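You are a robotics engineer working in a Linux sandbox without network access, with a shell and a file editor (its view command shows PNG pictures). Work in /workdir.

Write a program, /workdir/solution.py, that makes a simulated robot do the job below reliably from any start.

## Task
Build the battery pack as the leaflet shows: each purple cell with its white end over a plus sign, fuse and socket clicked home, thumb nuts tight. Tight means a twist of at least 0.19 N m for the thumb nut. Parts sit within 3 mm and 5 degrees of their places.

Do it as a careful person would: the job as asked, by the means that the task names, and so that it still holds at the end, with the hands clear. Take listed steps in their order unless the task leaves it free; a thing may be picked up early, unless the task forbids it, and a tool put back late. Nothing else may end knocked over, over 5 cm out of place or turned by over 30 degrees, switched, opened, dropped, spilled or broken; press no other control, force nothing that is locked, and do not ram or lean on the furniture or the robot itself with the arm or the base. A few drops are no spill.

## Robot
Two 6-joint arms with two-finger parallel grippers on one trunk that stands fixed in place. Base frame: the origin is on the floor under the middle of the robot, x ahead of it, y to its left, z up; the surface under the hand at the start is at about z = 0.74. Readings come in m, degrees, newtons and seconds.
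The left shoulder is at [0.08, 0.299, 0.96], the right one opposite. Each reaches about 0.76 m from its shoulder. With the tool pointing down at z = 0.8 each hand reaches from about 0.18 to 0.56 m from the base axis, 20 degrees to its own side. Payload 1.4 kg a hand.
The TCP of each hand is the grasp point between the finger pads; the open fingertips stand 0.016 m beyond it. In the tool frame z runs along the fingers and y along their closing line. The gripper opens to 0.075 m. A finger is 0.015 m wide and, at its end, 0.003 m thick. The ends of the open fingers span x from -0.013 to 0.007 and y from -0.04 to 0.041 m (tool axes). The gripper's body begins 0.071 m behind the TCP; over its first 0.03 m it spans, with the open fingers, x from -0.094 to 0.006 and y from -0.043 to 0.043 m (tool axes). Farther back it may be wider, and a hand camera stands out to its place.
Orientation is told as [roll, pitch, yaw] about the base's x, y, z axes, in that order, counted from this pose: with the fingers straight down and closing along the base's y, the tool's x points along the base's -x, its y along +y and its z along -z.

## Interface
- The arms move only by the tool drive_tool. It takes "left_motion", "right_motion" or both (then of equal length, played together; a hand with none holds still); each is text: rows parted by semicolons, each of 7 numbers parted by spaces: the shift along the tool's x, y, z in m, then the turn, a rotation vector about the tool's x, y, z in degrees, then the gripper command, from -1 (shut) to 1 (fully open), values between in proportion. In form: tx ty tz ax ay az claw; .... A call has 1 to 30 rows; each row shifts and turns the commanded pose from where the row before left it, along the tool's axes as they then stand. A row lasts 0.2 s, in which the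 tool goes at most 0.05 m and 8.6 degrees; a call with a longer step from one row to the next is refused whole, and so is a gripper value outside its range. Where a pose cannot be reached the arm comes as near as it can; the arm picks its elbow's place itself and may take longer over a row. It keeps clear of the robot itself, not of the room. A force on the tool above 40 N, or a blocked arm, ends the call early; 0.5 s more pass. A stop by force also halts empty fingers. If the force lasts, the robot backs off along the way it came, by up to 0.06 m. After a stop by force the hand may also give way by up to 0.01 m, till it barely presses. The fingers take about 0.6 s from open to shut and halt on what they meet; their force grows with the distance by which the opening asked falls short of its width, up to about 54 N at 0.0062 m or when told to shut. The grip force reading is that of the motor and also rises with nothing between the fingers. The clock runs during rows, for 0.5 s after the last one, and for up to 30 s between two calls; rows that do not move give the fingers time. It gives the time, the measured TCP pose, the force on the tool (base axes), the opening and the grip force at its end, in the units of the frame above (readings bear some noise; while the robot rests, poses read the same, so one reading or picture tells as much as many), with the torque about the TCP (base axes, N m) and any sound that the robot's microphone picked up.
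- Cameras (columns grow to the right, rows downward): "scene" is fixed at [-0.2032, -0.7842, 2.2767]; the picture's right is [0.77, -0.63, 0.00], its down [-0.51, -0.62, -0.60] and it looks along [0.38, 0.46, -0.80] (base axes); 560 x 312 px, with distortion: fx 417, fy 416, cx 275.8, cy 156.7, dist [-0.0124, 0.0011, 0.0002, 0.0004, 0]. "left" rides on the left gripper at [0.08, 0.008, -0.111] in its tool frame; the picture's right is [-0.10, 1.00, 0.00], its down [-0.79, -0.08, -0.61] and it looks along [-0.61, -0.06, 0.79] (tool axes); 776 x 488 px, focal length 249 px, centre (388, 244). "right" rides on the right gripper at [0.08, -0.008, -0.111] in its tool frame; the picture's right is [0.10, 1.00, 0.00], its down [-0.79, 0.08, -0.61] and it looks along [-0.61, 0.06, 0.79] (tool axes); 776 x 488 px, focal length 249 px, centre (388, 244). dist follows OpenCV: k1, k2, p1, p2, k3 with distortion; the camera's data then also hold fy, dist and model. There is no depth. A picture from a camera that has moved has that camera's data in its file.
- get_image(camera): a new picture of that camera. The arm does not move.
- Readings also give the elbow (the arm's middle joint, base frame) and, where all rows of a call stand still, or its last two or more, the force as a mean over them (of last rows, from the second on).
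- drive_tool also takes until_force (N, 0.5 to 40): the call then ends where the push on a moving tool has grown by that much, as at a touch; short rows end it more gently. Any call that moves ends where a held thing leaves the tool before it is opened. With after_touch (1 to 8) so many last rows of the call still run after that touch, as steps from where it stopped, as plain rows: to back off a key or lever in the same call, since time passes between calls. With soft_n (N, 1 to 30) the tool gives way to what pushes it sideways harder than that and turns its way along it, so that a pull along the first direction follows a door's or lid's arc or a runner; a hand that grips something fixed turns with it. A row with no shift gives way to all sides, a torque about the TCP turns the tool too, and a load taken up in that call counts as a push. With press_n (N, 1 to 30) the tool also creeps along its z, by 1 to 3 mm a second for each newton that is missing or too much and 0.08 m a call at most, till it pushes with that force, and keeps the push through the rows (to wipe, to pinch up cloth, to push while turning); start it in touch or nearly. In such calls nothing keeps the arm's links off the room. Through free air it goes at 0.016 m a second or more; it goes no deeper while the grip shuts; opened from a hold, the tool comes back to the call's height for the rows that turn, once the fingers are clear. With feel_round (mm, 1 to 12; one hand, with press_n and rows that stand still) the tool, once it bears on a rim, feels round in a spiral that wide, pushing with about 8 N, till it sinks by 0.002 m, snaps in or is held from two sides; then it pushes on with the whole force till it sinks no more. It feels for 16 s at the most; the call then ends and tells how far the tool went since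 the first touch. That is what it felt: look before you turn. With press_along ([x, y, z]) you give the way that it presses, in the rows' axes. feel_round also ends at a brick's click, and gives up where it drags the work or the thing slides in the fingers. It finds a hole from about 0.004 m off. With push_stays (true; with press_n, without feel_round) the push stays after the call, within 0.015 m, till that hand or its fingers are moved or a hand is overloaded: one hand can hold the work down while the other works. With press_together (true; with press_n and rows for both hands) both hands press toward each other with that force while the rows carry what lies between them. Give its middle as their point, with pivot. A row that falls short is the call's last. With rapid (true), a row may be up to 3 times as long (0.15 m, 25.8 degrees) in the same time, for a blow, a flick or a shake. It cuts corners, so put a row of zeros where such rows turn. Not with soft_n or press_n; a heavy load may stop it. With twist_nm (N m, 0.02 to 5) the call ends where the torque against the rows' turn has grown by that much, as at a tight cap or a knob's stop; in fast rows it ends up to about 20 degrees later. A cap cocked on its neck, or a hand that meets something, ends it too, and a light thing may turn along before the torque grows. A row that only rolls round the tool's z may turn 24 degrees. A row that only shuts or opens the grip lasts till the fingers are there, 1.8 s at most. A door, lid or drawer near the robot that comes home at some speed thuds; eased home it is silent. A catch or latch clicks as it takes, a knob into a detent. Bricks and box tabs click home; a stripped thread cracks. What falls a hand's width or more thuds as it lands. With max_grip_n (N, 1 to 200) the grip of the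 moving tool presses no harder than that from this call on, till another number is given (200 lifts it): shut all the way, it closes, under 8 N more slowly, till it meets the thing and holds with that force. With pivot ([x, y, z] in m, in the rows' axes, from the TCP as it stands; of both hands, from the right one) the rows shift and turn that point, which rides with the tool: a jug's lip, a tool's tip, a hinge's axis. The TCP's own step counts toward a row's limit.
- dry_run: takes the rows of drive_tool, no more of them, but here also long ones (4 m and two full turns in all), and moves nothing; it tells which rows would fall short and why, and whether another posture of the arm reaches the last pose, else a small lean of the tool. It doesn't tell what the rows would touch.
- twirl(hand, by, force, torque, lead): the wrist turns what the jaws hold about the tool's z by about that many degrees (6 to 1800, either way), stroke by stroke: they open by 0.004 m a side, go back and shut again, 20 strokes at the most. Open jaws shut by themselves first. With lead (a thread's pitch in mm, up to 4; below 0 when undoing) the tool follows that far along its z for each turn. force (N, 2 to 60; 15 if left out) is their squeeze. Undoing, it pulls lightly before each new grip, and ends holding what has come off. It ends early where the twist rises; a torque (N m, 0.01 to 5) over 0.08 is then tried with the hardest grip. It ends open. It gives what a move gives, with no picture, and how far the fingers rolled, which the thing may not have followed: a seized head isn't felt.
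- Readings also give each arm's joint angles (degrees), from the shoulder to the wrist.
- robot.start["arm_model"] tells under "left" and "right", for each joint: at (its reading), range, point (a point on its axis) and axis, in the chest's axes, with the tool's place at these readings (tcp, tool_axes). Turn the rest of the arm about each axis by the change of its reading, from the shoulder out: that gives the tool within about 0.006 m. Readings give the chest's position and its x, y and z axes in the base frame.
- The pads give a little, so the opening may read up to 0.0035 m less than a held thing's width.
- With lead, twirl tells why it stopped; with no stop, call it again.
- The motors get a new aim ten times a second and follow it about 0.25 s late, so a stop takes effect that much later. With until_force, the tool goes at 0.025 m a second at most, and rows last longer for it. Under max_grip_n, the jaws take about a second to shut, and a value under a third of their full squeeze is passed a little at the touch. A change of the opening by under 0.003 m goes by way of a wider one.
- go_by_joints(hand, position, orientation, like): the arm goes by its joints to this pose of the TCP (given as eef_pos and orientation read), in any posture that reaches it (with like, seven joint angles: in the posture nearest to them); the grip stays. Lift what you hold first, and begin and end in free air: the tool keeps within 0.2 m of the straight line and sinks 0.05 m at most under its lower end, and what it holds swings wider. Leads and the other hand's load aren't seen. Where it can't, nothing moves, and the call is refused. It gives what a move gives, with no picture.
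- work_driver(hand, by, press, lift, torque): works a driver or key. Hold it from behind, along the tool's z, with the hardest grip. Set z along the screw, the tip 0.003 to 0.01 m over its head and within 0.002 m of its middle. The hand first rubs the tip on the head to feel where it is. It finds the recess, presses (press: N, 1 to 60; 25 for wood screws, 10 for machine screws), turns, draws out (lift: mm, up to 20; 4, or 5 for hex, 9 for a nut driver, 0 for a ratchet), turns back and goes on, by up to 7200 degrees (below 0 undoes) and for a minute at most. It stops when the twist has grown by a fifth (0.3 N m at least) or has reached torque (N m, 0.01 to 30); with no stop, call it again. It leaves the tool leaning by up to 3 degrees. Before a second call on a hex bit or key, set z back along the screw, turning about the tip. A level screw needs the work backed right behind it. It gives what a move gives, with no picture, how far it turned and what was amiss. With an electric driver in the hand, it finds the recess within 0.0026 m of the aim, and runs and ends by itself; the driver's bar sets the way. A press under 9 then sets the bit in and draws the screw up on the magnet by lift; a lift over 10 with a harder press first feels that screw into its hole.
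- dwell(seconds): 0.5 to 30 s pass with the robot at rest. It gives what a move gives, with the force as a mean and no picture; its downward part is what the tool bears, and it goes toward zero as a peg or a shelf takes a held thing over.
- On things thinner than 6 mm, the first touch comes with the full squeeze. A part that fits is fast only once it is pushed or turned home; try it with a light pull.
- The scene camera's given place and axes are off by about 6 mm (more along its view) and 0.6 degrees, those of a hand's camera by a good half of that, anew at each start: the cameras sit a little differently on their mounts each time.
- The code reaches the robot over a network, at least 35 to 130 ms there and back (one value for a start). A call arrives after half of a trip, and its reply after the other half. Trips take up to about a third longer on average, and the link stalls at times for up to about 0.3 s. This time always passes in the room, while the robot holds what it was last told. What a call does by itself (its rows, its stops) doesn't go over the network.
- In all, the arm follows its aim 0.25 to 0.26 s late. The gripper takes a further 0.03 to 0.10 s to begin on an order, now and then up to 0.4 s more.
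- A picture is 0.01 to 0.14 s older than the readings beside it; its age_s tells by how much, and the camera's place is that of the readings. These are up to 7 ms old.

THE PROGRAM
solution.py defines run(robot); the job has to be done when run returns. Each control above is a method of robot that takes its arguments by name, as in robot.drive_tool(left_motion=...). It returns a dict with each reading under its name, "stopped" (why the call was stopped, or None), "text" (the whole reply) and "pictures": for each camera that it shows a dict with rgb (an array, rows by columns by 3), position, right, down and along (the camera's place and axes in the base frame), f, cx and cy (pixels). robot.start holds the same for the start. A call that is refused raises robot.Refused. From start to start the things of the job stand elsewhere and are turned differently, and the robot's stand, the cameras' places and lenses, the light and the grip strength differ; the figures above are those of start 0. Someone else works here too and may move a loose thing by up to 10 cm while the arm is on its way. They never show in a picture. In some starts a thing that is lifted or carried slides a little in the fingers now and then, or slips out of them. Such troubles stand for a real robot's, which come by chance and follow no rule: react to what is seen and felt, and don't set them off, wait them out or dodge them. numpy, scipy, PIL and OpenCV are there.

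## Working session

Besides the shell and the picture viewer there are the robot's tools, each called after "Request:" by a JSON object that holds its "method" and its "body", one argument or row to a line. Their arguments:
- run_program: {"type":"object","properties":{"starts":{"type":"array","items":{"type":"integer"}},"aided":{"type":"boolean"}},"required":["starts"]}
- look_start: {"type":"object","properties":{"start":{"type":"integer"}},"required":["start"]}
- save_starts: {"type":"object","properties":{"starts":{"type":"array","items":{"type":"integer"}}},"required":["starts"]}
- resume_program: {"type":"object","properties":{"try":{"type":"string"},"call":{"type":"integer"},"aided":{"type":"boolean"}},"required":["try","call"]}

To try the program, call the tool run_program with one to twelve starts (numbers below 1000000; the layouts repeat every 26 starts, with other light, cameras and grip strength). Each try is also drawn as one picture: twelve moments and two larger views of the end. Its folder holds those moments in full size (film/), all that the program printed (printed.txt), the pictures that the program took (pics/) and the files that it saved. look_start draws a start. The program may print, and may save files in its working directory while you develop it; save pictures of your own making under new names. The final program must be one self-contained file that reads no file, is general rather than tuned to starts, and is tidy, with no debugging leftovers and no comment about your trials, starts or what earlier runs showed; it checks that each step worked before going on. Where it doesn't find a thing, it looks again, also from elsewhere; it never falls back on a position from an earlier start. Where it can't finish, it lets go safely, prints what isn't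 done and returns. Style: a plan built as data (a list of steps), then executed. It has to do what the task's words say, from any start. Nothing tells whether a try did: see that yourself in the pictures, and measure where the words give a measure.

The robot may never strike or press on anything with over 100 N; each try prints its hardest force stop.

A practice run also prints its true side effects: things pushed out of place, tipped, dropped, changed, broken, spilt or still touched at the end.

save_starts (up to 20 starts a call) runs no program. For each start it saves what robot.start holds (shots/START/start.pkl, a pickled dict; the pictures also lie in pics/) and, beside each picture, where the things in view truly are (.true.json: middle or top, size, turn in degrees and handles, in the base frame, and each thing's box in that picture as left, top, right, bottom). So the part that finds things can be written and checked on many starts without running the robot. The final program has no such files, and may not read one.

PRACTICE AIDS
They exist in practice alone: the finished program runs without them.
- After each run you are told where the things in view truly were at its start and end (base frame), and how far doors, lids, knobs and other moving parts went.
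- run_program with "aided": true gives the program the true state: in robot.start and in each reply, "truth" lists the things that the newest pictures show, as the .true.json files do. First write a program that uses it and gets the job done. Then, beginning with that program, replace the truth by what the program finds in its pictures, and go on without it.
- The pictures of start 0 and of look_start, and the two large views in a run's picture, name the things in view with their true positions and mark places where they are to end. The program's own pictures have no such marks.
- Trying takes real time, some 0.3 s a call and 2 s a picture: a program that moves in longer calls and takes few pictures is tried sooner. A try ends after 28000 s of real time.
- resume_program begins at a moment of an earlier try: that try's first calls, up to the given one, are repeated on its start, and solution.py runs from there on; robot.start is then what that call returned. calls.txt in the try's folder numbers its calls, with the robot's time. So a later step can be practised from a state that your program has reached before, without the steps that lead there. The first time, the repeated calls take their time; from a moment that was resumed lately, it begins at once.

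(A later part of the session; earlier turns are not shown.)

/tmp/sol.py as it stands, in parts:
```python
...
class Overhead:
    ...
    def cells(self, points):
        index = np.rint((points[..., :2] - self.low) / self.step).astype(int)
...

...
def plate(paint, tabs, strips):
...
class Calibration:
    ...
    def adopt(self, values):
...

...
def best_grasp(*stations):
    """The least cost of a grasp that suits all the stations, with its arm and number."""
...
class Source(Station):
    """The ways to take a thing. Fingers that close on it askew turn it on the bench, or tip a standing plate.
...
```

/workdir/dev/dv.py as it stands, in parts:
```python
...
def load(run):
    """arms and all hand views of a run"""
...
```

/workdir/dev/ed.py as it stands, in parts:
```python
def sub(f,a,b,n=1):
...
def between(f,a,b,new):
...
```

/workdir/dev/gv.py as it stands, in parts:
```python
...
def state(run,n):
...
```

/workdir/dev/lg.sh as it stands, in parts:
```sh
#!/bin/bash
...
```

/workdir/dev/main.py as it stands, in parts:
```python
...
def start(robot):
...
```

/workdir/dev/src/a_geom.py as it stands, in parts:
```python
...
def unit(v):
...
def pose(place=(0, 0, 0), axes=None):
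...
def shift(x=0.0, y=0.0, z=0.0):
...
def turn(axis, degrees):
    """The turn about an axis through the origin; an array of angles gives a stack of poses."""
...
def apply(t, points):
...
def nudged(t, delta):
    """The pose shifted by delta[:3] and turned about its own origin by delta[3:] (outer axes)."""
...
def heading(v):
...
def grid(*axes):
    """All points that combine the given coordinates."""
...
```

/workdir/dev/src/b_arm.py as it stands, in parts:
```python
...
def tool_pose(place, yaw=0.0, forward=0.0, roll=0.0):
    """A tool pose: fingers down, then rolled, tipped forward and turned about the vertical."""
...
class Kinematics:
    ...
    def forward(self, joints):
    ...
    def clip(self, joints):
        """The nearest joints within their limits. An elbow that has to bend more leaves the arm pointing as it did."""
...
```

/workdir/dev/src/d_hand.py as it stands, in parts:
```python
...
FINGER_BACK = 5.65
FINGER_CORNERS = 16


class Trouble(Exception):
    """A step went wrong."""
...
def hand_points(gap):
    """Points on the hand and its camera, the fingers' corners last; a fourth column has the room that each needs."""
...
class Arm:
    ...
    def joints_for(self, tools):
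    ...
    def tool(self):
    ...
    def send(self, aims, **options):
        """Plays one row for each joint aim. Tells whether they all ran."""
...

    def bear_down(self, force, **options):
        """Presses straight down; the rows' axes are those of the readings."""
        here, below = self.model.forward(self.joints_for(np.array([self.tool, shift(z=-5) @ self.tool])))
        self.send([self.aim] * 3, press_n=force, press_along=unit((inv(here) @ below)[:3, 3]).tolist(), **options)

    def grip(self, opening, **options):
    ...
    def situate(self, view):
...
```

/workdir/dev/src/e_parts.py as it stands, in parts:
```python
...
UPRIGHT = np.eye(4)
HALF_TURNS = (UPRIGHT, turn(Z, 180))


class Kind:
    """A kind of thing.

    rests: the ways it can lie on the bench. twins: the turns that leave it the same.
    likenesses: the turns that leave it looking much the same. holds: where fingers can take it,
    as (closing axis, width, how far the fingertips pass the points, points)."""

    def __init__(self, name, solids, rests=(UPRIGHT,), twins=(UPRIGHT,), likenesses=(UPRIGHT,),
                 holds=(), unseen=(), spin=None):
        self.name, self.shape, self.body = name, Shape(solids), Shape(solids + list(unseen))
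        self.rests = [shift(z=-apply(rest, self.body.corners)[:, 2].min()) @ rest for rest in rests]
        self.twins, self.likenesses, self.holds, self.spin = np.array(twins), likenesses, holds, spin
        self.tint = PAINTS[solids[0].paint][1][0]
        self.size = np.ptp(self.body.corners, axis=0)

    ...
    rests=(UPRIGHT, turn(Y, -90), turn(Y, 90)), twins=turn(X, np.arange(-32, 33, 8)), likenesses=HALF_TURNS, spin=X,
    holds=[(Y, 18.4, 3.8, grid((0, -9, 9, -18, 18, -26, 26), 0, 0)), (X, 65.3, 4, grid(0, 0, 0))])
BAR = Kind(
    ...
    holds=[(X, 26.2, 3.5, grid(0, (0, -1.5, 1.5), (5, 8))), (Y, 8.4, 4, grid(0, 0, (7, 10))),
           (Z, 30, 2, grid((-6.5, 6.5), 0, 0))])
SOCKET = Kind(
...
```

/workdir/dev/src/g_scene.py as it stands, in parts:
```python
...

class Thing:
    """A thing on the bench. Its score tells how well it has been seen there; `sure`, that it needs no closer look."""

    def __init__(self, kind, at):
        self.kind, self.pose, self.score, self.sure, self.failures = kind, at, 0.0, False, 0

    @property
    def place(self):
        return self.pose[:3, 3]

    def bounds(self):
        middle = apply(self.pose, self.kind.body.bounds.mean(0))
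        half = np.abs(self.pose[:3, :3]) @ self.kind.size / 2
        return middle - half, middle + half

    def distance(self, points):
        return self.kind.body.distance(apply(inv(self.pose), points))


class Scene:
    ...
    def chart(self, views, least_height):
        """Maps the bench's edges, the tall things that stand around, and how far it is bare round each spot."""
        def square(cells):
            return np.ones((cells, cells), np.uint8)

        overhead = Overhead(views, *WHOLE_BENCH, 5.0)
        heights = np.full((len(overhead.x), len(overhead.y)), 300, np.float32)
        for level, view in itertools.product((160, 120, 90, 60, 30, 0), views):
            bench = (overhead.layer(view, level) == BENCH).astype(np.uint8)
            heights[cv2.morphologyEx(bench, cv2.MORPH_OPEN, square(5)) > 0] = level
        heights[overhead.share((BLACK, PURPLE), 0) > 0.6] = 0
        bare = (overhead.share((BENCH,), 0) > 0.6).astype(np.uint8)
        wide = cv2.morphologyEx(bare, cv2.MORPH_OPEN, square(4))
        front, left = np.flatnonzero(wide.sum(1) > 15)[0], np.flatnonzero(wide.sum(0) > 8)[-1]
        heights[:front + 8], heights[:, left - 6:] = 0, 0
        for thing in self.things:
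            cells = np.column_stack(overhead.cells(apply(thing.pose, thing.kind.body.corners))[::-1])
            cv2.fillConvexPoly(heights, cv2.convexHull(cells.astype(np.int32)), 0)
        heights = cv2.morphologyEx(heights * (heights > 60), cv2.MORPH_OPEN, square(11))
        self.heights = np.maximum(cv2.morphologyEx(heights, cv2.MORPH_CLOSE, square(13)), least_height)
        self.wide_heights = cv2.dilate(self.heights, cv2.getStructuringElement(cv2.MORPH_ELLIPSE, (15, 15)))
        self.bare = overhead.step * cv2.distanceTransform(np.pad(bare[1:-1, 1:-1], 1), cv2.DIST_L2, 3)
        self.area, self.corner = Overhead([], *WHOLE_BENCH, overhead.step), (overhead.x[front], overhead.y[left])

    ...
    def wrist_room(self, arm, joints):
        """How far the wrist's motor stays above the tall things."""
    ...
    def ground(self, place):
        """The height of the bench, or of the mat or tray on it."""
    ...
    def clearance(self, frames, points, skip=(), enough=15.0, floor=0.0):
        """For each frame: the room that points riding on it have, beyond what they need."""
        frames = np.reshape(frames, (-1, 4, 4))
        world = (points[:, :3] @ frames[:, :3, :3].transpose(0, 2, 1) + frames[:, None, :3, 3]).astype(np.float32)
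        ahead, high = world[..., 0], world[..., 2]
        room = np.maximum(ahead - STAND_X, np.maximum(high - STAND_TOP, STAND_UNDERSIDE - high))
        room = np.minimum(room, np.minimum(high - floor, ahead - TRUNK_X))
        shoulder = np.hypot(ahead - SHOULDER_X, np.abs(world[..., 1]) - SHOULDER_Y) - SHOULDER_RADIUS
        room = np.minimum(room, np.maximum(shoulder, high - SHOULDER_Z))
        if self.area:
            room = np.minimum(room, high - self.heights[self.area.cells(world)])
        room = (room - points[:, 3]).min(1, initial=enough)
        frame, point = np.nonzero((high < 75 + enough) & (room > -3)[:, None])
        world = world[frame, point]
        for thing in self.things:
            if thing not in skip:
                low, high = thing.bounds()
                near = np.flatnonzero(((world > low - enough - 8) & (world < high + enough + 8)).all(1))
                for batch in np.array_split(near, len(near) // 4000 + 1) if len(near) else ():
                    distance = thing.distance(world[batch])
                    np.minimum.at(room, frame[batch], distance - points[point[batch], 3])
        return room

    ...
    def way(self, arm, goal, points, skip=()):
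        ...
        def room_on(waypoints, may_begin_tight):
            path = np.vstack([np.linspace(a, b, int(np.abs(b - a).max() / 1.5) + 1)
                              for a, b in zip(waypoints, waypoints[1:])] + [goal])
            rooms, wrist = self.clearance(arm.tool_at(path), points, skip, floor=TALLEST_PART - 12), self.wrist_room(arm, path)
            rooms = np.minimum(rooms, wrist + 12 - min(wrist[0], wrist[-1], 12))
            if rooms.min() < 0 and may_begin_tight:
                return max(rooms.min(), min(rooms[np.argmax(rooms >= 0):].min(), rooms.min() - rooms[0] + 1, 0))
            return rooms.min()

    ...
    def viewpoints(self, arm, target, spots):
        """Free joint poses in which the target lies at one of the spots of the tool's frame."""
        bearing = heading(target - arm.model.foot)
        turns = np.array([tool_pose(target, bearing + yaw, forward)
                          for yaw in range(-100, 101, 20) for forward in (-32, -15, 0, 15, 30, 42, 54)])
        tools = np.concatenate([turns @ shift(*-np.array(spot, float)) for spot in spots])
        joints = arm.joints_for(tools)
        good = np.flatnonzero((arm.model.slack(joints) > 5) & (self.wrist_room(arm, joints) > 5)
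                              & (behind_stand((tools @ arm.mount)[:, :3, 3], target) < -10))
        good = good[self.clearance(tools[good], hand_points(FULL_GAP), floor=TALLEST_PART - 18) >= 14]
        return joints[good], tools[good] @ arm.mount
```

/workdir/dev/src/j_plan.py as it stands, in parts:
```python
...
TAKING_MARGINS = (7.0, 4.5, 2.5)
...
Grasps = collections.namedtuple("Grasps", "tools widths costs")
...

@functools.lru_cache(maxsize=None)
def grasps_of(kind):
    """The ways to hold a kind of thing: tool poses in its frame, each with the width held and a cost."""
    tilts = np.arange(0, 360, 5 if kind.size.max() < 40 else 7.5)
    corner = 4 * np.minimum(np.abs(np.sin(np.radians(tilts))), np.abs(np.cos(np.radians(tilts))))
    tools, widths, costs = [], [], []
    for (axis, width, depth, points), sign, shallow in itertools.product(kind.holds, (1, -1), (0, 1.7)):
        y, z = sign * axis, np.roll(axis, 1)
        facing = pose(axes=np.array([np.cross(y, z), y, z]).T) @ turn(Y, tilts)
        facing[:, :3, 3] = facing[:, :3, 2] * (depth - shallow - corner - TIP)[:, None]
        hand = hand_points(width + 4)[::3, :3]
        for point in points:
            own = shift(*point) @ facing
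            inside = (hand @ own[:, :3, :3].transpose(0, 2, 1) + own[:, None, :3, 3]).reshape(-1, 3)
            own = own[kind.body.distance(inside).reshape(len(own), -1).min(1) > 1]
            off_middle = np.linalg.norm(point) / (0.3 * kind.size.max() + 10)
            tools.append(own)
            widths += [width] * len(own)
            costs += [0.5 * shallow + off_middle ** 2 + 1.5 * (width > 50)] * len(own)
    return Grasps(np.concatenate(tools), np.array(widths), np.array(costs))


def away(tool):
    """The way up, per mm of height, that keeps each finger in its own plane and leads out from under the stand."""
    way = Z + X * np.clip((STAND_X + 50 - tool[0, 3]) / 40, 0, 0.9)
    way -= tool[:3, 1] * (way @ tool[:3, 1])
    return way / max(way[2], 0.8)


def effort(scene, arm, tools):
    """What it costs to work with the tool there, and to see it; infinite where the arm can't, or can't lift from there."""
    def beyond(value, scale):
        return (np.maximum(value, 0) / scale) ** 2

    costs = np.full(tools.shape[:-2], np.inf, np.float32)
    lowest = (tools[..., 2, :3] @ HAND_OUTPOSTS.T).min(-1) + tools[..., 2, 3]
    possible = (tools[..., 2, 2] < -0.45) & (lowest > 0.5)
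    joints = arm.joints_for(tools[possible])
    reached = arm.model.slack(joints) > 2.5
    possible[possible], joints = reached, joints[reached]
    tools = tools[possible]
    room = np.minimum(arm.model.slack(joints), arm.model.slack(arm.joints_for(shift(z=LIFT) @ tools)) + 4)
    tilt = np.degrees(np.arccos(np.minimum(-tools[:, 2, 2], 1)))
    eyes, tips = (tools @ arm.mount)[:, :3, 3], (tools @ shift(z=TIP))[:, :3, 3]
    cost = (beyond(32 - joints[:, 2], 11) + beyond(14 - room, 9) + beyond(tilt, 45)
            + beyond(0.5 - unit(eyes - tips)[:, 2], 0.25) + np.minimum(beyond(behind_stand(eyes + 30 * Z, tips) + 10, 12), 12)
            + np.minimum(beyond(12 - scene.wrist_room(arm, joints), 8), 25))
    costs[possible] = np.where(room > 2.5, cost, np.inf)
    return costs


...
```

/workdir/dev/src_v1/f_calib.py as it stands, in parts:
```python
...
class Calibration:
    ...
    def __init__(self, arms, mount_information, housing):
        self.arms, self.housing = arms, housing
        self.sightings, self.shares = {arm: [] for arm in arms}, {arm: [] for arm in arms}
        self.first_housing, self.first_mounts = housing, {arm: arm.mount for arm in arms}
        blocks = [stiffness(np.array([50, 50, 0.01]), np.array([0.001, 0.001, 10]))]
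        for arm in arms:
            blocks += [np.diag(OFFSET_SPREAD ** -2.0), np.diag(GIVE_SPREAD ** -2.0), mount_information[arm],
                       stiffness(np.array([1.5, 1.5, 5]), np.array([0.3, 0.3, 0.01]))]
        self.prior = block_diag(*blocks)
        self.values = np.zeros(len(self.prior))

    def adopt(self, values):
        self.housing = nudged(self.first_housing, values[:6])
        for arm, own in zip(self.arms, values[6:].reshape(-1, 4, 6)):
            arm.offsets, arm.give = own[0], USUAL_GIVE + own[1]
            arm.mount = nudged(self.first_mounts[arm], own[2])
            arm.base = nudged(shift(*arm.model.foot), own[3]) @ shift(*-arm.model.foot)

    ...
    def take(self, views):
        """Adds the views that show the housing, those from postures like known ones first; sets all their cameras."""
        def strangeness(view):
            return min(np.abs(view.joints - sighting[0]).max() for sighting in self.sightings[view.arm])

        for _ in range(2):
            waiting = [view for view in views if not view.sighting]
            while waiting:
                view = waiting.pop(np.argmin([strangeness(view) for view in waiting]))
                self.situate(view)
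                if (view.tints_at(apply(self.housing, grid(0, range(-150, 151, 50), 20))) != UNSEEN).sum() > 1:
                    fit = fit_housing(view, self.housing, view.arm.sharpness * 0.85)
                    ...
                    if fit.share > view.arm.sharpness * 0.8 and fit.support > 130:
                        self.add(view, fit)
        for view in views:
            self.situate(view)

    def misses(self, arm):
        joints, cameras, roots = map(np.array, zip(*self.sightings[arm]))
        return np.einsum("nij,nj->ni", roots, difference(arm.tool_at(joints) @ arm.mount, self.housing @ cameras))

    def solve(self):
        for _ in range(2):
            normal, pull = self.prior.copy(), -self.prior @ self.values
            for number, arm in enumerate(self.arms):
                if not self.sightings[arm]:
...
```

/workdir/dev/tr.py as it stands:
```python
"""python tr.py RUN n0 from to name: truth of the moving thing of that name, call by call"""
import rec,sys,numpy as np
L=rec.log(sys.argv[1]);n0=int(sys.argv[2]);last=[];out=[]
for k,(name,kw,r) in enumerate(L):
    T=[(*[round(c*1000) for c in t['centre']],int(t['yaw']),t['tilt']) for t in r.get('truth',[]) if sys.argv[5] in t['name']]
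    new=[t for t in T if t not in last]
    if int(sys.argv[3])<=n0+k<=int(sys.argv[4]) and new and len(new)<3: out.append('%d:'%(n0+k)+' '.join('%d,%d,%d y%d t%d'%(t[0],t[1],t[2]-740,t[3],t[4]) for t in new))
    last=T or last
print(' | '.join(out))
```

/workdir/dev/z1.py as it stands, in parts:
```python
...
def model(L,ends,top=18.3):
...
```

```bash
cd /workdir/dev; cat > q7.py <<'E'
from gv import *
import sys,j_plan,d_hand,time
hp=d_hand.hand_points
w=state('031_start4',95);sc=w.scene;arm=w.arms[1]
t=max((t for t in sc.things if t.kind is NUT),key=lambda t:t.place[0]);p0=t.pose;d=unit((t.place-arm.model.foot)*[1,1,0]);print(np.linalg.norm((t.place-arm.model.foot)[:2]),arm.offsets.round(1),t.pose[2,:3])
print(sc.heights[sc.area.cells(t.place)])
for dare,lift in((1,45),(.3,45),(1,0),(.3,0),(0,0)):
    j_plan.hand_points=lambda g:hp(g)*[1,1,1,dare];j_plan.LIFT=lift;o=[]
    for k in(-40,-30,-20,-15,-10,-5,0,5,10):
        t.pose=shift(*k*d)@p0;o.append(round(float(best_grasp(Source(sc,w.arms,t))[0]),1))
    print(dare,lift,o)
E
python q7.py; grep -i nut /workdir/runs/031_start4/*.txt | head -5 | cut -c1-400; python - <<'E'
import json,pickle
s=pickle.load(open('/workdir/shots/4/start.pkl','rb'));print(s['arm_model']['right']['range'])
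E
```

```text
726.7962246862978 [ 1.5  1.2 -0.5 -0.9  0.7 -3.3] [ 0.1 -0.   1. ]
0.0
1 45 [3.8, 8.1, inf, inf, inf, inf, inf, inf, inf]
0.3 45 [3.7, 8.1, inf, inf, inf, inf, inf, inf, inf]
1 0 [3.8, 8.1, inf, inf, inf, inf, inf, inf, inf]
0.3 0 [3.7, 8.1, inf, inf, inf, inf, inf, inf, inf]
0 0 [3.7, 8.1, inf, inf, inf, inf, inf, inf, inf]
/workdir/runs/031_start4/log.txt:86 found 22 hou0.00 mat0.65 tra0.44 bar0.80 lid0.65 nut0.88 nut0.85 nut0.84 nut0.83 soc0.81 boa0.76 cel0.75 cel0.73 cel0.71 cel0.71 cel0.71 cel0.71 cel0.69 cel0.66 red0.56 fus0.52 rac0.00
[[-148.0, 173.0], [-88.0, 118.0], [0.0, 0.0], [2.0, 175.0], [-88.0, 88.0], [2.0, 178.0], [-118.0, 118.0]]
```

```bash
cd /workdir/dev; W=150 ./lg.sh 031_start2 214 238 2; echo; W=150 ./lg.sh 031_start0 87 101 2; echo;  W=150 ./lg.sh 031_start0 1107 1135 2; python tr.py 031_start0 0 1107 1135 fuse
```

```text
214 housing 0.52 700 1 err [-0.7 -0.5 1.2 0 0.1 -0.1]
214 seat 0.38 0.39 miss 4.72 12.56 [-0.3 0.1 -2.4 0 -17.2 -2.6]
216 housing 0.41 404 1 err [0.8 0.5 0 -0.1 0.3 0 ]
218 housing 0.57 554 1 err [-0.8 -0.3 -0.9 0 0 -0.1]
220 housing 0.51 476 1 err [-1.5 -0.3 -0.4 0.1 0.4 0.1]
220 seat 0.26 0.26 miss 4.18 10.43 [-0.4 0.1 -1.4 -0.3 -15.4 1.7]
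220 match cell 0.26 -> [0.36, 0.32, 0.52, 0.1, 0.07, 0.14, 0.09] [4.5 6.6 -14.4 -7.7 -2 -2.1]
220 seat 0.52 miss 6.64 7.32 [5.1 2.6 -6.1 0.1 -2.2 -1.7]
223 housing 0.59 700 1 err [-0.5 1.1 -0.2 0 0.4 0.1]
225 settle 0.18 0.62
227 pressed [0.1 0.3 5.8] [0 0.3 12.6]
229 housing 0.58 700 1 err [0.4 1.5 2 -0.1 0.4 0.2]
229 seat 0.27 0.40 miss 1.12 0.08 [0.4 0.8 0.1 0 0 -0.4]
231 TROUBLE there is no free way for the left arm
232 housing 0.60 700 1 err [0.6 1.2 1.5 0 0.2 0.2]
232 seat 0.38 0.33 miss 3.73 7.95 [0 0.7 -0.2 -0.2 -13.3 2.6]
234 housing 0.45 400 1 err [-1 -2.3 -0.6 -0.3 0.2 -0.2]
236 housing 0.50 517 1 err [-0.6 -0.6 1.2 0 0 -0.1]
238 housing 0.52 410 1 err [-0.1 0.3 -0.6 -0.2 0.1 0 ]
238 seat 0.45 0.46 miss 1.39 2.07 [0.3 0.8 0.7 -0.2 -2.4 0.7]
238 match cell 0.45 -> [0.47, 0.24, 0.1, 0.05, 0.16, 0.08, 0.28] [1.4 -0.7 -1.2 -0.2 -2.2 1.6]
238 seat 0.47 miss 2.32 2.35 [1.8 0.1 -1.1 -0.2 -2.2 1.2]
238 truth (([570., 134., 19]), -90.0, 23) seat [572.3 133.8 18.8]
238 ===== cell 8 t 731 cpu 162
 File "/workdir/dev/src/l_job.py", line 166, in fill
 self.insert(seat)
 ~~~~~~~~~~~^^^^^^
 File "/workdir/dev/src/k_handle.py", line 426, in insert
 raise Trouble("the %s does not go in" % seat.name)
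d_hand.Trouble: the lid does not go in

During handling of the above exception, another exception occurred:

Traceback (most recent call last):
 File "/workdir/dev/main.py", line 36, in run
 try: w.fill(seat)
 ~~~~~~^^^^^^
 File "/workdir/dev/src/l_job.py", line 177, in fill
 self.recover()
 ~~~~~~~~~~~~^^
 File "/workdir/dev/src/l_job.py", line 151, in recover
 self.put_away()
 ~~~~~~~~~~~~~^^
 File "/workdir/dev/src/k_handle.py", line 294, in put_away
 poses, costs = spare_places(self.scene, load.thing, load.pose[:3, 3] if planned is None else planned[:3, 3])
 ~~~~~~~~~~~~^^^^^^^^^^^^^^^^^^^^^^^^^^^^^^^^^^^^^^^^^^^^^^^^^^^^^^^^^^^^^^^^^^^^^^^^^^^^^^^^^
 File "/workdir/dev/src/j_plan.py", line 217, in spare_places
 good = good[other.distance(world[good].reshape(-1, 3)).reshape(len(good), -1).min(1) > 16]
 ~~~~~~~~~~~~~~~~~~~~~~~~~~~~~~~~~~~~~~~~~~~~~~~~~~^^^^^^^^^^^^^^^
ValueError: cannot reshape of size 0 into shape (0,newaxis)


92 match blue plate 0.63 -> [0.95] [0.4 1.2 -1.2 0.8 0.3 0.3]
92 plan first 6.78 last 3.71 direct 11.97
92 move blue plate [663 310 20] left w 5.20 open 19.20 skew 21 cost 7.70 joints [-13 75 24 64 -18 79] direct
95 hover 0.76 0.86 167 [-2.8 -2.9 0.2 -0.1 0.1 -0.4]
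97 settle 3.00 1.28
99 settle 1.61 0.82
100 down [-4.2 0.6 5.3 0.2 0.9 -0.3] [-4.7 1.5 10 ]
101 TROUBLE the fingers don't get round the blue plate
 File "/workdir/dev/src/l_job.py", line 166, in fill
 self.insert(seat)
 ~~~~~~~~~~~^^^^^^
 File "/workdir/dev/src/k_handle.py", line 426, in insert
 raise Trouble("the %s does not go in" % seat.name)
d_hand.Trouble: the lid does not go in

During handling of the above exception, another exception occurred:

Traceback (most recent call last):
 File "/workdir/dev/main.py", line 36, in run
 try: w.fill(seat)
 ~~~~~~^^^^^^
 File "/workdir/dev/src/l_job.py", line 177, in fill
 self.recover()
 ~~~~~~~~~~~~^^
 File "/workdir/dev/src/l_job.py", line 151, in recover
 self.put_away()
 ~~~~~~~~~~~~~^^
 File "/workdir/dev/src/k_handle.py", line 294, in put_away
 poses, costs = spare_places(self.scene, load.thing, load.pose[:3, 3] if planned is None else planned[:3, 3])
 ~~~~~~~~~~~~^^^^^^^^^^^^^^^^^^^^^^^^^^^^^^^^^^^^^^^^^^^^^^^^^^^^^^^^^^^^^^^^^^^^^^^^^^^^^^^^^
 File "/workdir/dev/src/j_plan.py", line 217, in spare_places
 good = good[other.distance(world[good].reshape(-1, 3)).reshape(len(good), -1).min(1) > 16]
 ~~~~~~~~~~~~~~~~~~~~~~~~~~~~~~~~~~~~~~~~~~~~~~~~~~^^^^^^^^^^^^^^^
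ValueError: cannot reshape of size 0 into shape (0,newaxis)


1107 housing 0.76 477 1 err [1.3 2.8 1.3 -0.1 0.2 -0.1]
1107 seat 0.54 0.41 miss 0.99 0.90 [-0.4 -0.2 0.9 0 0 0.3]
1107 match bar 0.54 -> [0.62] [-1.3 -3.1 -1.8 1.3 1.6 1.7]
1107 seat 0.62 miss 5.84 6.36 [-1 -3.2 1.5 2.2 -7.4 1.4]
1107 truth (([568., 59., 36]), -90.0, 0) seat [580 59.5 35.4]
1107 ===== fuse t 2749 cpu 395
1114 match fuse 0.83 -> [0.82] [-1.3 0.2 0.1 0 0 0.8]
1114 plan first 2.65 last 0.55 direct inf
1114 relay 76.38 then left inf
1114 move fuse [672 -126 4] right w 30.00 open 44.00 skew 0 cost 1.68 joints [16 72 35 35 -3 -1] [485 -120 4]
1117 hover 0.82 0.74 98 [-1.6 -2 -0.1 0 0 0 ]
1119 settle 1.07 0.93
1120 down [0.1 1.1 1.2 0.1 -0.3 0.5] [-0.4 0.1 1.8]
1121 gap 19.60 of 30.00
1123 TROUBLE the fingers did not get hold of the fuse
1129 match fuse 0.82 -> [0.67, 0.82] [-2 13.5 0.3 -0.3 0.3 2.1]
1129 plan first 3.35 last 0.55 direct inf
1129 relay 77.10 then left inf
1129 move fuse [669 -114 4] right w 30.00 open 44.00 skew 0 cost 2.39 joints [16 72 35 35 -4 -2] [485 -135 4]
1132 hover 0.81 0.89 37 [-1.6 -1.4 -0.5 0 0 1.3]
1134 settle 1.31 0.16
1135 down [-1.5 -0.5 -1.1 0 0.3 -0.1] [-1.5 -0.5 1.1]
 File "/workdir/dev/src/l_job.py", line 166, in fill
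 self.insert(seat)
 ~~~~~~~~~~~^^^^^^
 File "/workdir/dev/src/k_handle.py", line 426, in insert
 raise Trouble("the %s does not go in" % seat.name)
d_hand.Trouble: the lid does not go in

During handling of the above exception, another exception occurred:

Traceback (most recent call last):
 File "/workdir/dev/main.py", line 36, in run
 try: w.fill(seat)
 ~~~~~~^^^^^^
 File "/workdir/dev/src/l_job.py", line 177, in fill
 self.recover()
 ~~~~~~~~~~~~^^
 File "/workdir/dev/src/l_job.py", line 151, in recover
 self.put_away()
 ~~~~~~~~~~~~~^^
 File "/workdir/dev/src/k_handle.py", line 294, in put_away
 poses, costs = spare_places(self.scene, load.thing, load.pose[:3, 3] if planned is None else planned[:3, 3])
 ~~~~~~~~~~~~^^^^^^^^^^^^^^^^^^^^^^^^^^^^^^^^^^^^^^^^^^^^^^^^^^^^^^^^^^^^^^^^^^^^^^^^^^^^^^^^^
 File "/workdir/dev/src/j_plan.py", line 217, in spare_places
 good = good[other.distance(world[good].reshape(-1, 3)).reshape(len(good), -1).min(1) > 16]
 ~~~~~~~~~~~~~~~~~~~~~~~~~~~~~~~~~~~~~~~~~~~~~~~~~~^^^^^^^^^^^^^^^
ValueError: cannot reshape of size 0 into shape (0,newaxis)

1121:660,-120,8 y-68 t62 | 1122:658,-114,5 y-66 t90 | 1123:657,-114,4 y-64 t90
```

```bash
cd /workdir/dev; W=160 ./lg.sh 031_start10 738 840 2 | grep -v -E "settle|housing"; python tr.py 031_start10 0 738 840 fuse
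```

```text
738 seat 0.56 0.43 miss 0.78 2.21 [0 -0.2 0.9 0.3 -3.5 0.2]
738 truth (([518., -41., 36]), -90.0, 0) seat [527.6 -52.3 35.4]
738 ===== fuse t 1955 cpu 338
744 match fuse 0.53 -> [0.39, 0.65, 0.64, 0.64, 0.4, 0.29, 0.39] [5.4 5.4 -7.5 123.4 57.9 -46.9]
744 plan first 10.47 last 0.14 direct inf
744 relay 86.62 then left inf
744 move fuse [731 -436 4] right w 26.20 open 40.20 skew -12 cost 9.43 joints [-7 82 20 29 14 12] [425 -265 4]
747 hover 0.54 0.45 128 [-0.5 0.4 0.6 0 0 -0.1]
750 down [1.1 -0.8 3.5 -0.1 -0.2 -0.1] [0.9 -0.1 0.9]
751 gap 24.80 of 26.20
755 held [0.31, 0.33, 0.29, 0.39, 0.38, 0.51, 0.35] 1 107 [1 0 -0.7 -0.1 0 0.2] [0 0 0 0 0 0] gap 24.80
758 plan first 0.49 last 0.14 direct inf
758 relay 72.76 then left inf
758 move fuse [425 -265 4] right w 26.20 open 40.20 skew 0 cost 0.41 joints [10 45 81 54 0 -19] [425 -215 4]
761 hover 0.65 0.50 117 [-0.3 1.6 -0.3 0 0 -0.1]
764 down [-1.8 -1.3 0.8 -0.2 -0.3 -0.5] [0 -0.4 1.5]
765 gap 24.90 of 26.20
769 held [0.46, 0.44, 0.46, 0.46, 0.46, 0.45, 0.44] 0 93 [0 0 -0.3 0 0.1 0 ] [-0.2 0 -0.1 0 0 0 ] gap 24.90
772 plan first 0.49 last 0.14 direct inf
772 relay 72.75 then left inf
772 move fuse [425 -215 4] right w 26.20 open 40.20 skew 0 cost 0.41 joints [18 46 79 55 0 -22] [430 -180 4]
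775 hover 0.66 0.51 111 [-1 0.3 -0.3 0 0 0.7]
778 down [0.2 -0.4 0.4 0.1 -0.2 -0.1] [-0.8 -0.3 1.3]
779 gap 24.70 of 26.20
783 held [0.48, 0.49, 0.5, 0.51, 0.5, 0.5, 0.4] 1 95 [0 0 1.2 0 -0.6 0 ] [0.5 -0.1 0.3 0 -0.1 0 ] gap 24.70
786 plan first 0.49 last 0.14 direct 26.07
786 move fuse [430 -180 4] right w 26.20 open 35.20 skew -24 cost 11.32 joints [-1 49 86 51 -30 78] direct
789 hover 0.59 0.45 78 [-0.1 -0.2 0.2 0 0 0.5]
794 down [-0.4 2.2 4.4 1.4 0 -0.1] [-1.1 0.6 3.7]
795 TROUBLE the fingers don't get round the fuse
802 match fuse 0.65 -> [0.86] [6.9 -4.1 1 0 0 -177.6]
802 plan first 0.66 last 0.14 direct 18.85
802 move fuse [437 -184 4] right w 26.20 open 40.20 skew -12 cost 4.95 joints [38 52 80 56 29 -73] direct
805 hover 0.66 0.82 84 [-1.8 0.3 0 0 0 -0.2]
808 down [-1.4 0 -0.1 0.1 0.3 -0.2] [-0.5 0.5 3.1]
809 gap 24.80 of 26.20
810 ways [6.300000190734863]
813 held [0.26, 0.27, 0.26, 0.52, 0.26, 0.51, 0.27] 3 25 [2.8 0.1 2.6 -0.2 -3.7 0.3] [2.7 0 2.5 0 -3.6 0.1] gap 24.80
813 line-up 1.43 7.26 release [0 0 0 0 0 0] 34.20
818 held [0.71, 0.71, 0.66] 0 35 [-0.4 -0.1 0.8 -0.1 0.1 0.1] [0 0 0.1 0 0 0 ] gap 24.80
818 line-up 2.64 0.78 release [0 0 0 0 0 0] 34.20
823 held [0.83, 0.83, 0.81] 0 48 [0.4 0.2 -0.6 -0.2 0.1 0.3] [0.1 0.2 -0.1 -0.1 0 0.2] gap 24.80
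823 line-up 0.74 1.22 release [0 0 0 0 0 0] 34.20
824 down 12.86 [0.2 -0.3 -1.2 -0.1 0 0.1] [1.3 -0.2 0.9]
825 down 9.64 [-0.6 -0.3 -0.7 -0.1 0.1 0 ] [-1.8 0.2 0 ]
826 down 6.43 [0.6 0.1 0.6 0.1 0.1 0 ] [1.1 -0.9 2.6]
827 down 3.21 [0.6 0.3 1.7 0.2 0.1 -0.1] [-1.4 -0.8 4.3]
828 down 0.00 [0 1 3.5 0.8 0.2 -0.1] [-0.2 -2.4 7.2]
829 TEXT stop r3r: it sank and bears again, or is held from two sides| ['the right tool went since the first touch: [0.0005, -0.0022, -0.0065]', 'heard: snap', 
829 felt 1 [1.2 -4.2 5 ]
830 held [0.0, 0.0, 0.0, 0.0, 0.0, 0.0, 0.0] 0 0 [0 0 0 0 0 -0] [0 0 0 0 0 -0] gap 24.80
830 inserted -0.54 0.00 [0.8 1.8 -1.1 6.6 0.2 -0.5]
833 seat 0.16 0.87 miss 1.00 0.76 [0.3 0 0.3 2.7 1 0.2]
840 seat 0.62 0.66 miss 0.52 1.10 [0.2 -0.2 -0.9 -0.7 0.8 0.6]
840 truth (([497., -156., 27]), 90.0, 1) seat [502.5 -168.3 27 ]
840 ===== socket t 2324 cpu 501
751:744,-423,6 y46 t91 | 752:742,-422,30 y60 t90 | 753:422,-252,52 y124 t89 | 754:420,-252,37 y121 t90 | 756:428,-250,7 y122 t90 | 757:430,-249,4 y-152 t90 | 765:429,-248,4 y155 t90 | 766:428,-248,33 y-172 t90 | 767:427,-199,50 y166 t90 | 768:427,-199,35 y161 t90 | 769:427,-199,35 y160 t90 | 770:426,-199,5 y154 t90 | 771:427,-200,4 y-139 t90 | 779:426,-199,4 y141 t90 | 780:425,-200,33 y-178 t89 | 781:428,-178,50 y92 t90 | 782:428,-178,34 y134 t90 | 783:428,-178,34 y132 t90 | 784:430,-178,6 y55 t90 | 785:430,-178,4 y124 t90 | 794:431,-175,4 y163 t90 | 795:431,-175,4 y125 t90 | 809:430,-179,5 y-117 t90 | 810:431,-179,35 y-111 t90 | 811:497,-158,52 y91 t3 | 812:496,-157,37 y91 t3 | 814:495,-156,60 y90 t4 | 815:497,-156,46 y90 t4 | 816:493,-157,58 y90 t5 | 817:493,-157,43 y90 t4 | 819:497,-157,57 y91 t4 | 820:497,-157,44 y91 t4 | 821:495,-157,58 y91 t4 | 822:496,-157,45 y91 t4 | 823:497,-157,45 y91 t4 | 824:496,-157,40 y91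 t4 | 825:495,-157,37 y90 t4 | 826:496,-157,35 y90 t4 | 827:496,-157,33 y90 t4 | 828:496,-157,32 y90 t3 | 829:497,-157,27 y90 t3 | 831:497,-157,27 y90 t1 | 832:497,-156,27 y90 t1
```

```bash
cd /workdir/dev; cat src/h_find.py; for s in 0 1 2 10 12; do grep -E "^ *[0-9]+ +seat [0-9.]+ [0-9.]+ miss" ../runs/031_start$s/log.txt | awk '{printf "%s ",$3}'; echo; done
```

```text
from g_scene import *  # dev

# ---------------------------------------------------------------- finding things


def quality(fit):
    return np.sqrt(fit.share * fit.agreement) * min(1.0, fit.count / 40)


def best_views(views, place, count):
    """Views that show a place from near by, and from different sides."""
    views = [view for view in views if view.tints_at(place) != UNSEEN]
    ways = np.array([view.camera[:3, 3] - place for view in views]).reshape(-1, 3)
    cost = np.log(np.linalg.norm(ways, axis=1)) + 1.5 * np.maximum(0.75 - unit(ways)[:, 2], 0)
    chosen = []
    while len(chosen) < min(count, len(views)):
        chosen.append(cost.argmin())
        cost += 0.5 * np.exp(-np.sum((unit(ways) - unit(ways[chosen[-1]])) ** 2, 1) / 0.2)
        cost[chosen[-1]] = np.inf
    return [views[i] for i in chosen]


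def tipped_by(kind, at, rest):
    """The turn, as a rotation vector, that would bring the thing to lie in that way."""
    ups = (at @ kind.twins)[:, :3, :3] @ rest[2, :3]
    up = ups[ups[:, 2].argmax()]
    return unit(np.cross(up, Z) + 1e-9 * X) * np.arccos(np.clip(up[2], -1, 1))


def lies_level(thing):
    return min(np.linalg.norm(tipped_by(thing.kind, thing.pose, rest)) for rest in thing.kind.rests) < 0.05


def squared_up(kind, at):
    """The pose with a round thing's free turn taken out, and made level if it nearly is."""
    if kind.spin is not None:
        options = at @ turn(kind.spin, np.arange(0, 360, 0.5))
        at = options[(20 * options[:, 2, 2] + options[:, 0, 0] + 20 * options[:, 2, 0] * (kind is NUT)).argmax()]
    tip = min((tipped_by(kind, at, rest) for rest in kind.rests), key=np.linalg.norm)
    return nudged(at, np.r_[0, 0, 0, tip]) if np.linalg.norm(tip) * kind.size.max() < 2.2 else at


def locate(scene, thing, views, mm=8.0, degrees=8.0, doubt=True, rise=4.0, lean=None):
    """The best fit of a thing near its pose. In doubt, it may also be tipped, or turned so that it looks alike.

    The fit's score also asks that the thing rests on something, and favours its usual way of lying."""
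    kind = thing.kind
    others = scene.behind(thing, thing.place, 40 + kind.size.max() / 2)
    lean = lean or (degrees if kind.holds else 0.3)
    prior = stiffness(np.array([mm, mm, rise if kind.holds else 1.5]), np.array([lean, lean, degrees]))

    def attempt(at):
        fit = Fit(views, kind.shape, at, prior, others, (4.5, 3, 1.5), 160 if len(views) > 2 else 300, 1.6 * mm)
        skin = apply(fit.pose, kind.skin[:, :3])
        gap = min([skin[:, 2].min()] + [other.distance(skin).min() for other in scene.things if other is not thing])
        fit.score = quality(fit) / (1 + (max(gap - 3, -2.5 - gap, 0) / 7) ** 2)
        fit.score *= 1 if np.linalg.norm(tipped_by(kind, fit.pose, kind.rests[0])) < 1 else 0.9
        fit.score *= 0.75 if scene.is_tall(fit.pose[:3, 3]) and kind.tint in (BLACK, DARK) else 1
        return fit

    def merit(fit):
        return fit.score + 7 * np.mean([view.marking(kind.shape, at, others) for view, at in zip(views, fit.own)])

    best = attempt(thing.pose)
    if doubt and best.score > 0.15:
        if best.score < 0.7 and kind in (SOCKET, FUSE):
            turned = [shift(*thing.place) @ turn(Z, yaw) @ shift(*-thing.place) @ thing.pose for yaw in range(30, 180, 30)]
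            best = max([best, *map(attempt, turned)], key=lambda fit: fit.score)
        fits = [best] + [attempt(best.pose @ other) for other in kind.likenesses[1:]]
        note("    alike", kind.name, np.round([(fit.score, merit(fit)) for fit in fits], 2).tolist())  # dev
        best = max(fits, key=merit)
        if 0.3 < best.score < 0.6 and kind.size.max() < 100:
            tipped = [attempt(nudged(best.pose, np.r_[0, 0, 2, 0.3 * axis])) for axis in (X, -X, Y, -Y)]
            best = max([best] + tipped, key=merit)
    best.pose = squared_up(kind, best.pose)
    return best


def clash(thing, others):
    """Whether one of the others, of the same colour, is where the thing would be."""
    kind = thing.kind
    core = apply(thing.pose, np.outer((0, -0.3, 0.3), kind.size * (kind.size == kind.size.max())) + 2 * Z)
    return any(other.kind.tint == kind.tint and bool(other.kind.holds) == bool(kind.holds)
               and other.distance(core).min() < 0.5 for other in others)


def guesses(scene, overhead, kind, count, levels=(0,)):
    """Things of a kind as the overhead maps suggest them, the likeliest first.

    Levels above zero are heights on the housing at which a thing may have come to lie."""
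    small, rated = kind.size.max() < 100, []
    for (k, rest), level in itertools.product(enumerate(kind.rests), levels):
        pattern = [(weight, tints, height + level, points) for weight, tints, height, points in kind.pattern(rest)]
        for match, at in overhead.search(pattern, np.arange(0, 360, 8 if small else 3), count + (15 if small else 80), 16):
            under = [thing.kind for thing in scene.things
                     if thing.kind in (MAT, TRAY, CASE) and thing.distance(at[None, :3, 3] + 3 * Z)[0] < 6]
            if match > 0.3 and scene.on_bench(at[:3, 3]) and (not level or CASE in under):
                mistakable = kind.tint in (BLACK, DARK) and bool(under)
                rated.append((match - 0.25 * (k > 0) - 0.3 * mistakable - 0.3 * scene.is_tall(at[:3, 3]),
                              shift(z=level or scene.ground(at[:3, 3])) @ at @ rest))
    return [Thing(kind, at) for _, at in sorted(rated, key=lambda entry: -entry[0])]


def plain_score(kind):
    """The score from which a thing is plainly there."""
    return 0.7 if kind.size.max() < 100 else 0.55


def rate(scene, views, things, count):
    """Fits guessed things to the views, till `count` of them are plainly there. Gives those that it has fitted."""
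    scored, plain = [], []
    for thing in things:
        best = best_views(views, thing.place, 5)
        if best and not clash(thing, scene.things + plain):
            fit = locate(scene, thing, best)
            thing.pose, thing.score = fit.pose, fit.score
            scored.append(thing)
            note("  ", thing.kind.name, fit.share, fit.agreement, fit.score, fit.count, fit.pose[:3, 3].round())  # dev
            if fit.score > plain_score(thing.kind) and not clash(thing, plain):
                plain.append(thing)
            if len(plain) == count or len(scored) == 2 * count + 5:
                break
    return scored


def find(scene, overhead, wanted):
    """Adds to the scene what it lacks and the overhead maps show; `wanted` tells how many there are of each kind."""
    def lacking(kind):
        return wanted[kind] - sum(thing.kind is kind for thing in scene.things)

    scored = [thing for kind in filter(lacking, wanted)
              for thing in rate(scene, overhead.views, guesses(scene, overhead, kind, wanted[kind]), lacking(kind))]
    for thing in sorted(scored, key=lambda thing: -thing.score):
        if thing.score > 0.38 and lacking(thing.kind) and not clash(thing, scene.things):
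            thing.sure = thing.score > 0.75 and thing.kind not in (FUSE, SOCKET, BOARD)
            scene.things.append(thing)
0.33 0.36 0.47 0.82 0.42 0.70 0.59 0.51 0.52 0.28 0.51 0.69 0.50 0.58 0.67 0.34 0.54 0.00 0.42 0.67 0.68 
0.53 0.28 0.51 0.75 0.57 0.79 0.74 0.59 0.61 0.50 0.60 0.74 0.53 0.60 0.46 0.47 0.19 0.62 0.68 0.69 0.99 0.86 0.57 0.71 0.81 0.75 0.79 0.87 0.68 0.79 
0.14 0.57 0.44 0.75 0.38 0.26 0.27 0.38 0.45 0.18 0.67 0.64 0.16 0.64 0.55 0.59 0.64 0.50 0.57 0.74 0.48 0.61 0.00 0.41 0.53 0.54 0.62 
0.37 0.70 0.51 0.76 0.59 0.68 0.28 0.71 0.65 0.74 0.67 0.78 0.50 0.53 0.75 0.30 0.56 0.16 0.62 0.74 0.63 0.51 0.97 0.77 0.89 0.80 0.59 0.73 0.58 0.77 0.73 0.88 
0.16 0.57 0.59 0.67 0.69 0.66 
```

```bash
cd /workdir/dev; cp -r src src_v2; python - <<'E'
from ed import *
# ---- e: holds with a cost
sub('e','''HALF_TURNS = (UPRIGHT, turn(Z, 180))
''','''HALF_TURNS = (UPRIGHT, turn(Z, 180))
# Where fingers can take a thing: their closing axis, the width held, and how far the tips pass one of the points.
Hold = collections.namedtuple("Hold", "axis width depth points cost", defaults=[0.0])
''')
sub('e','''    likenesses: the turns that leave it looking much the same. holds: where fingers can take it,
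    as (closing axis, width, how far the fingertips pass the points, points)."""''','''    likenesses: the turns that leave it looking much the same. unseen: solids that pictures don't show well."""''')
sub('e','''np.array(twins), likenesses, holds, spin
''','''np.array(twins), likenesses, [Hold(*h) for h in holds], spin
''')
sub('e','(X, 65.3, 4, grid(0, 0, 0))]','(X, 65.3, 4, grid(0, 0, 0), 1.5)]')
sub('e','(Z, 30, 2, grid((-6.5, 6.5), 0, 0))]','(Z, 30, 2, grid((-6.5, 6.5), 0, 0), 3.0)]')
# ---- f: gauge
sub('f','''        self.values = np.zeros(len(self.prior))
''','''        self.values, self.gauge = np.zeros(len(self.prior)), np.eye(4)
''')
sub('f','self.housing = nudged(self.first_housing, values[:6])','self.housing = self.gauge @ nudged(self.first_housing, values[:6])')
sub('f','arm.base = nudged(shift','arm.base = self.gauge @ nudged(shift')
sub('f','''                        self.add(view, fit)
        for view in views:
            self.situate(view)
''','''                        self.add(view, fit)
        self.centre()
        for view in views:
            self.situate(view)

    def centre(self):
        """Sightings tie the arms only to each other. This moves both, till by the stand they are on average as read."""
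        tools = np.array([tool_pose((280, y, 30)) for y in (-200, 200)])
        read = np.mean([arm.model.forward(arm.joints_for(tools))[:, :3, 3] for arm in self.arms], 0)
        self.gauge = shift(*read.mean(0)[:2]) @ turn(Z, heading(read[1] - read[0]) - 90) @ shift(x=-280) @ self.gauge
        self.adopt(self.values)
''')
# ---- d: wiping
sub('d','''    def bear_down(self, force, **options):
        """Presses straight down; the rows' axes are those of the readings."""
        here, below = self.model.forward(self.joints_for(np.array([self.tool, shift(z=-5) @ self.tool])))
        self.send([self.aim] * 3, press_n=force, press_along=unit((inv(here) @ below)[:3, 3]).tolist(), **options)
''','''    def bear_down(self, force, slide=None, **options):
        """Presses straight down, and slides meanwhile if told to; the rows' axes are those of the readings."""
        here, below = self.model.forward(self.joints_for(np.array([self.tool, shift(z=-5) @ self.tool])))
        moves = np.zeros((3, 3)) if slide is None else np.outer(np.linspace(-0.4, 1, 30).clip(0), slide)
        joints = self.joints_for(np.array([shift(*move) @ self.tool for move in moves]))
        self.send(self.aim + joints - joints[0], press_n=force,
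                  press_along=unit((inv(here) @ below)[:3, 3]).tolist(), **options)
''')
sub('d','''FINGER_CORNERS = 16
''','''FINGER_CORNERS = 16
HAND_HULL = np.vstack([grid((-95, 8), (-43, 43), (-58, -80, -100)), grid((-78, 7), (-48, 48), -60),
                       grid(95, (-20, 20), (-104, -132))])
''')
# ---- g
sub('g','''class Thing:''','''def off_stand(ahead, high):
    """How far points are clear of the stand's plate."""
    return np.maximum(ahead - STAND_X, np.maximum(high - STAND_TOP, STAND_UNDERSIDE - high))


def stand_room(arm, joints):
    """How far the hand is clear of the stand's plate by the readings; the robot halts by these."""
    tools = arm.model.forward(joints)
    return off_stand(*(tools[..., i, :3] @ HAND_HULL.T + tools[..., i, 3:] for i in (0, 2))).min(-1)


class Thing:''')
sub('g','''        room = np.maximum(ahead - STAND_X, np.maximum(high - STAND_TOP, STAND_UNDERSIDE - high))
        room = np.minimum(room, np.minimum(high - floor, ahead - TRUNK_X))
''','''        room = np.minimum(off_stand(ahead, high), np.minimum(high - floor, ahead - TRUNK_X))
''')
sub('g','''            rooms = np.minimum(rooms, wrist + 12 - min(wrist[0], wrist[-1], 12))
''','''            rooms = np.min([rooms, wrist + 12 - min(wrist[0], wrist[-1], 12), stand_room(arm, path) + 2], 0)
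''')
sub('g','''(self.wrist_room(arm, joints) > 5)
''','''(self.wrist_room(arm, joints) > 5) & (stand_room(arm, joints) > 10)
''')
sub('g','''            cells = np.column_stack(overhead.cells(apply(thing.pose, thing.kind.body.corners))[::-1])
            cv2.fillConvexPoly(heights, cv2.convexHull(cells.astype(np.int32)), 0)
''','''            cells = np.column_stack(overhead.cells(apply(thing.pose, thing.kind.body.corners))[::-1])
            outline = cv2.convexHull(cells.astype(np.int32))
            cv2.fillConvexPoly(heights, outline, 0)
            if thing.kind.holds and not self.ground(thing.place):
                cv2.polylines(cv2.fillConvexPoly(bare, outline, 1), [outline], True, 1, 4)
''')
sub('g','and how far it is bare round each spot."""','and how far it is bare round each spot, parts aside."""')
# ---- j
sub('j','for (axis, width, depth, points), sign, shallow in','for (axis, width, depth, points, cost), sign, shallow in')
sub('j','off_middle ** 2 + 1.5 * (width > 50)]','off_middle ** 2 + cost]')
between('j','def away(tool):','def effort(','''@functools.lru_cache(maxsize=None)
def lying_grasps(kind):
    """For each way that a thing can lie: which grasps keep the hand clear of the bench."""
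    grasps = grasps_of(kind)
    tools = np.array(kind.rests)[:, None] @ grasps.tools
    clear = tools[..., 2, 2] < -STEEPEST
    for width in set(grasps.widths):
        points, some = hand_points(width + 2 * TAKING_MARGINS[-1]), grasps.widths == width
        clear[:, some] &= (tools[:, some, 2, :3] @ points[:, :3].T + tools[:, some, 2, 3:] - points[:, 3]).min(-1) > 0.2
    return clear


@functools.lru_cache(maxsize=None)
def fingertip_grasps():
    """The ways to put the lowest edge of the shut fingertips on the origin."""
    turns = grid(range(-180, 180, 10), (0, 10, 20, 30, 40, 50, 56, 62), (0, -60, 60))
    tools = np.array([tool_pose((0, 0, 0), yaw, forward) @ turn(Z, roll) for yaw, forward, roll in turns])
    tools = np.array([tool @ shift(*np.clip(8 * tool[2, :2], -1, 1) * (5.5, 2.7), -TIP) for tool in tools])
    return Grasps(tools, np.zeros(len(tools)), np.abs(turns[:, 2]) / 60)


def away(tool):
    """The way up, per mm of height, that keeps each finger in its own plane and leads away from the stand."""
    body = apply(tool, HAND_HULL)
    nearest = body[body[:, 2] < STAND_TOP, 0].min(initial=tool[0, 3] - 20)
    way = Z + X * np.clip((STAND_X + 30 - nearest) / 40, 0, 0.9)
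    way -= tool[:3, 1] * (way @ tool[:3, 1])
    return way / max(way[2], 0.8)


def effort(''')
E
cat ed.py; grep -n "def effort(" src/j_plan.py
```

```text
def sub(f,a,b,n=1):
    f=f if '.' in f else __import__('glob').glob('/workdir/dev/src/%s_*.py'%f)[0]
    s=open(f).read();assert s.count(a)>=1,(f,a);open(f,'w').write(s.replace(a,b) if n==0 else s.replace(a,b,n))
def between(f,a,b,new):
    f=f if '.' in f else __import__('glob').glob('/workdir/dev/src/%s_*.py'%f)[0]
    s=open(f).read();i=s.index(a);j=s.index(b,i) if b else len(s);open(f,'w').write(s[:i]+new+s[j:])
84:def effort(def effort(scene, arm, tools):
```

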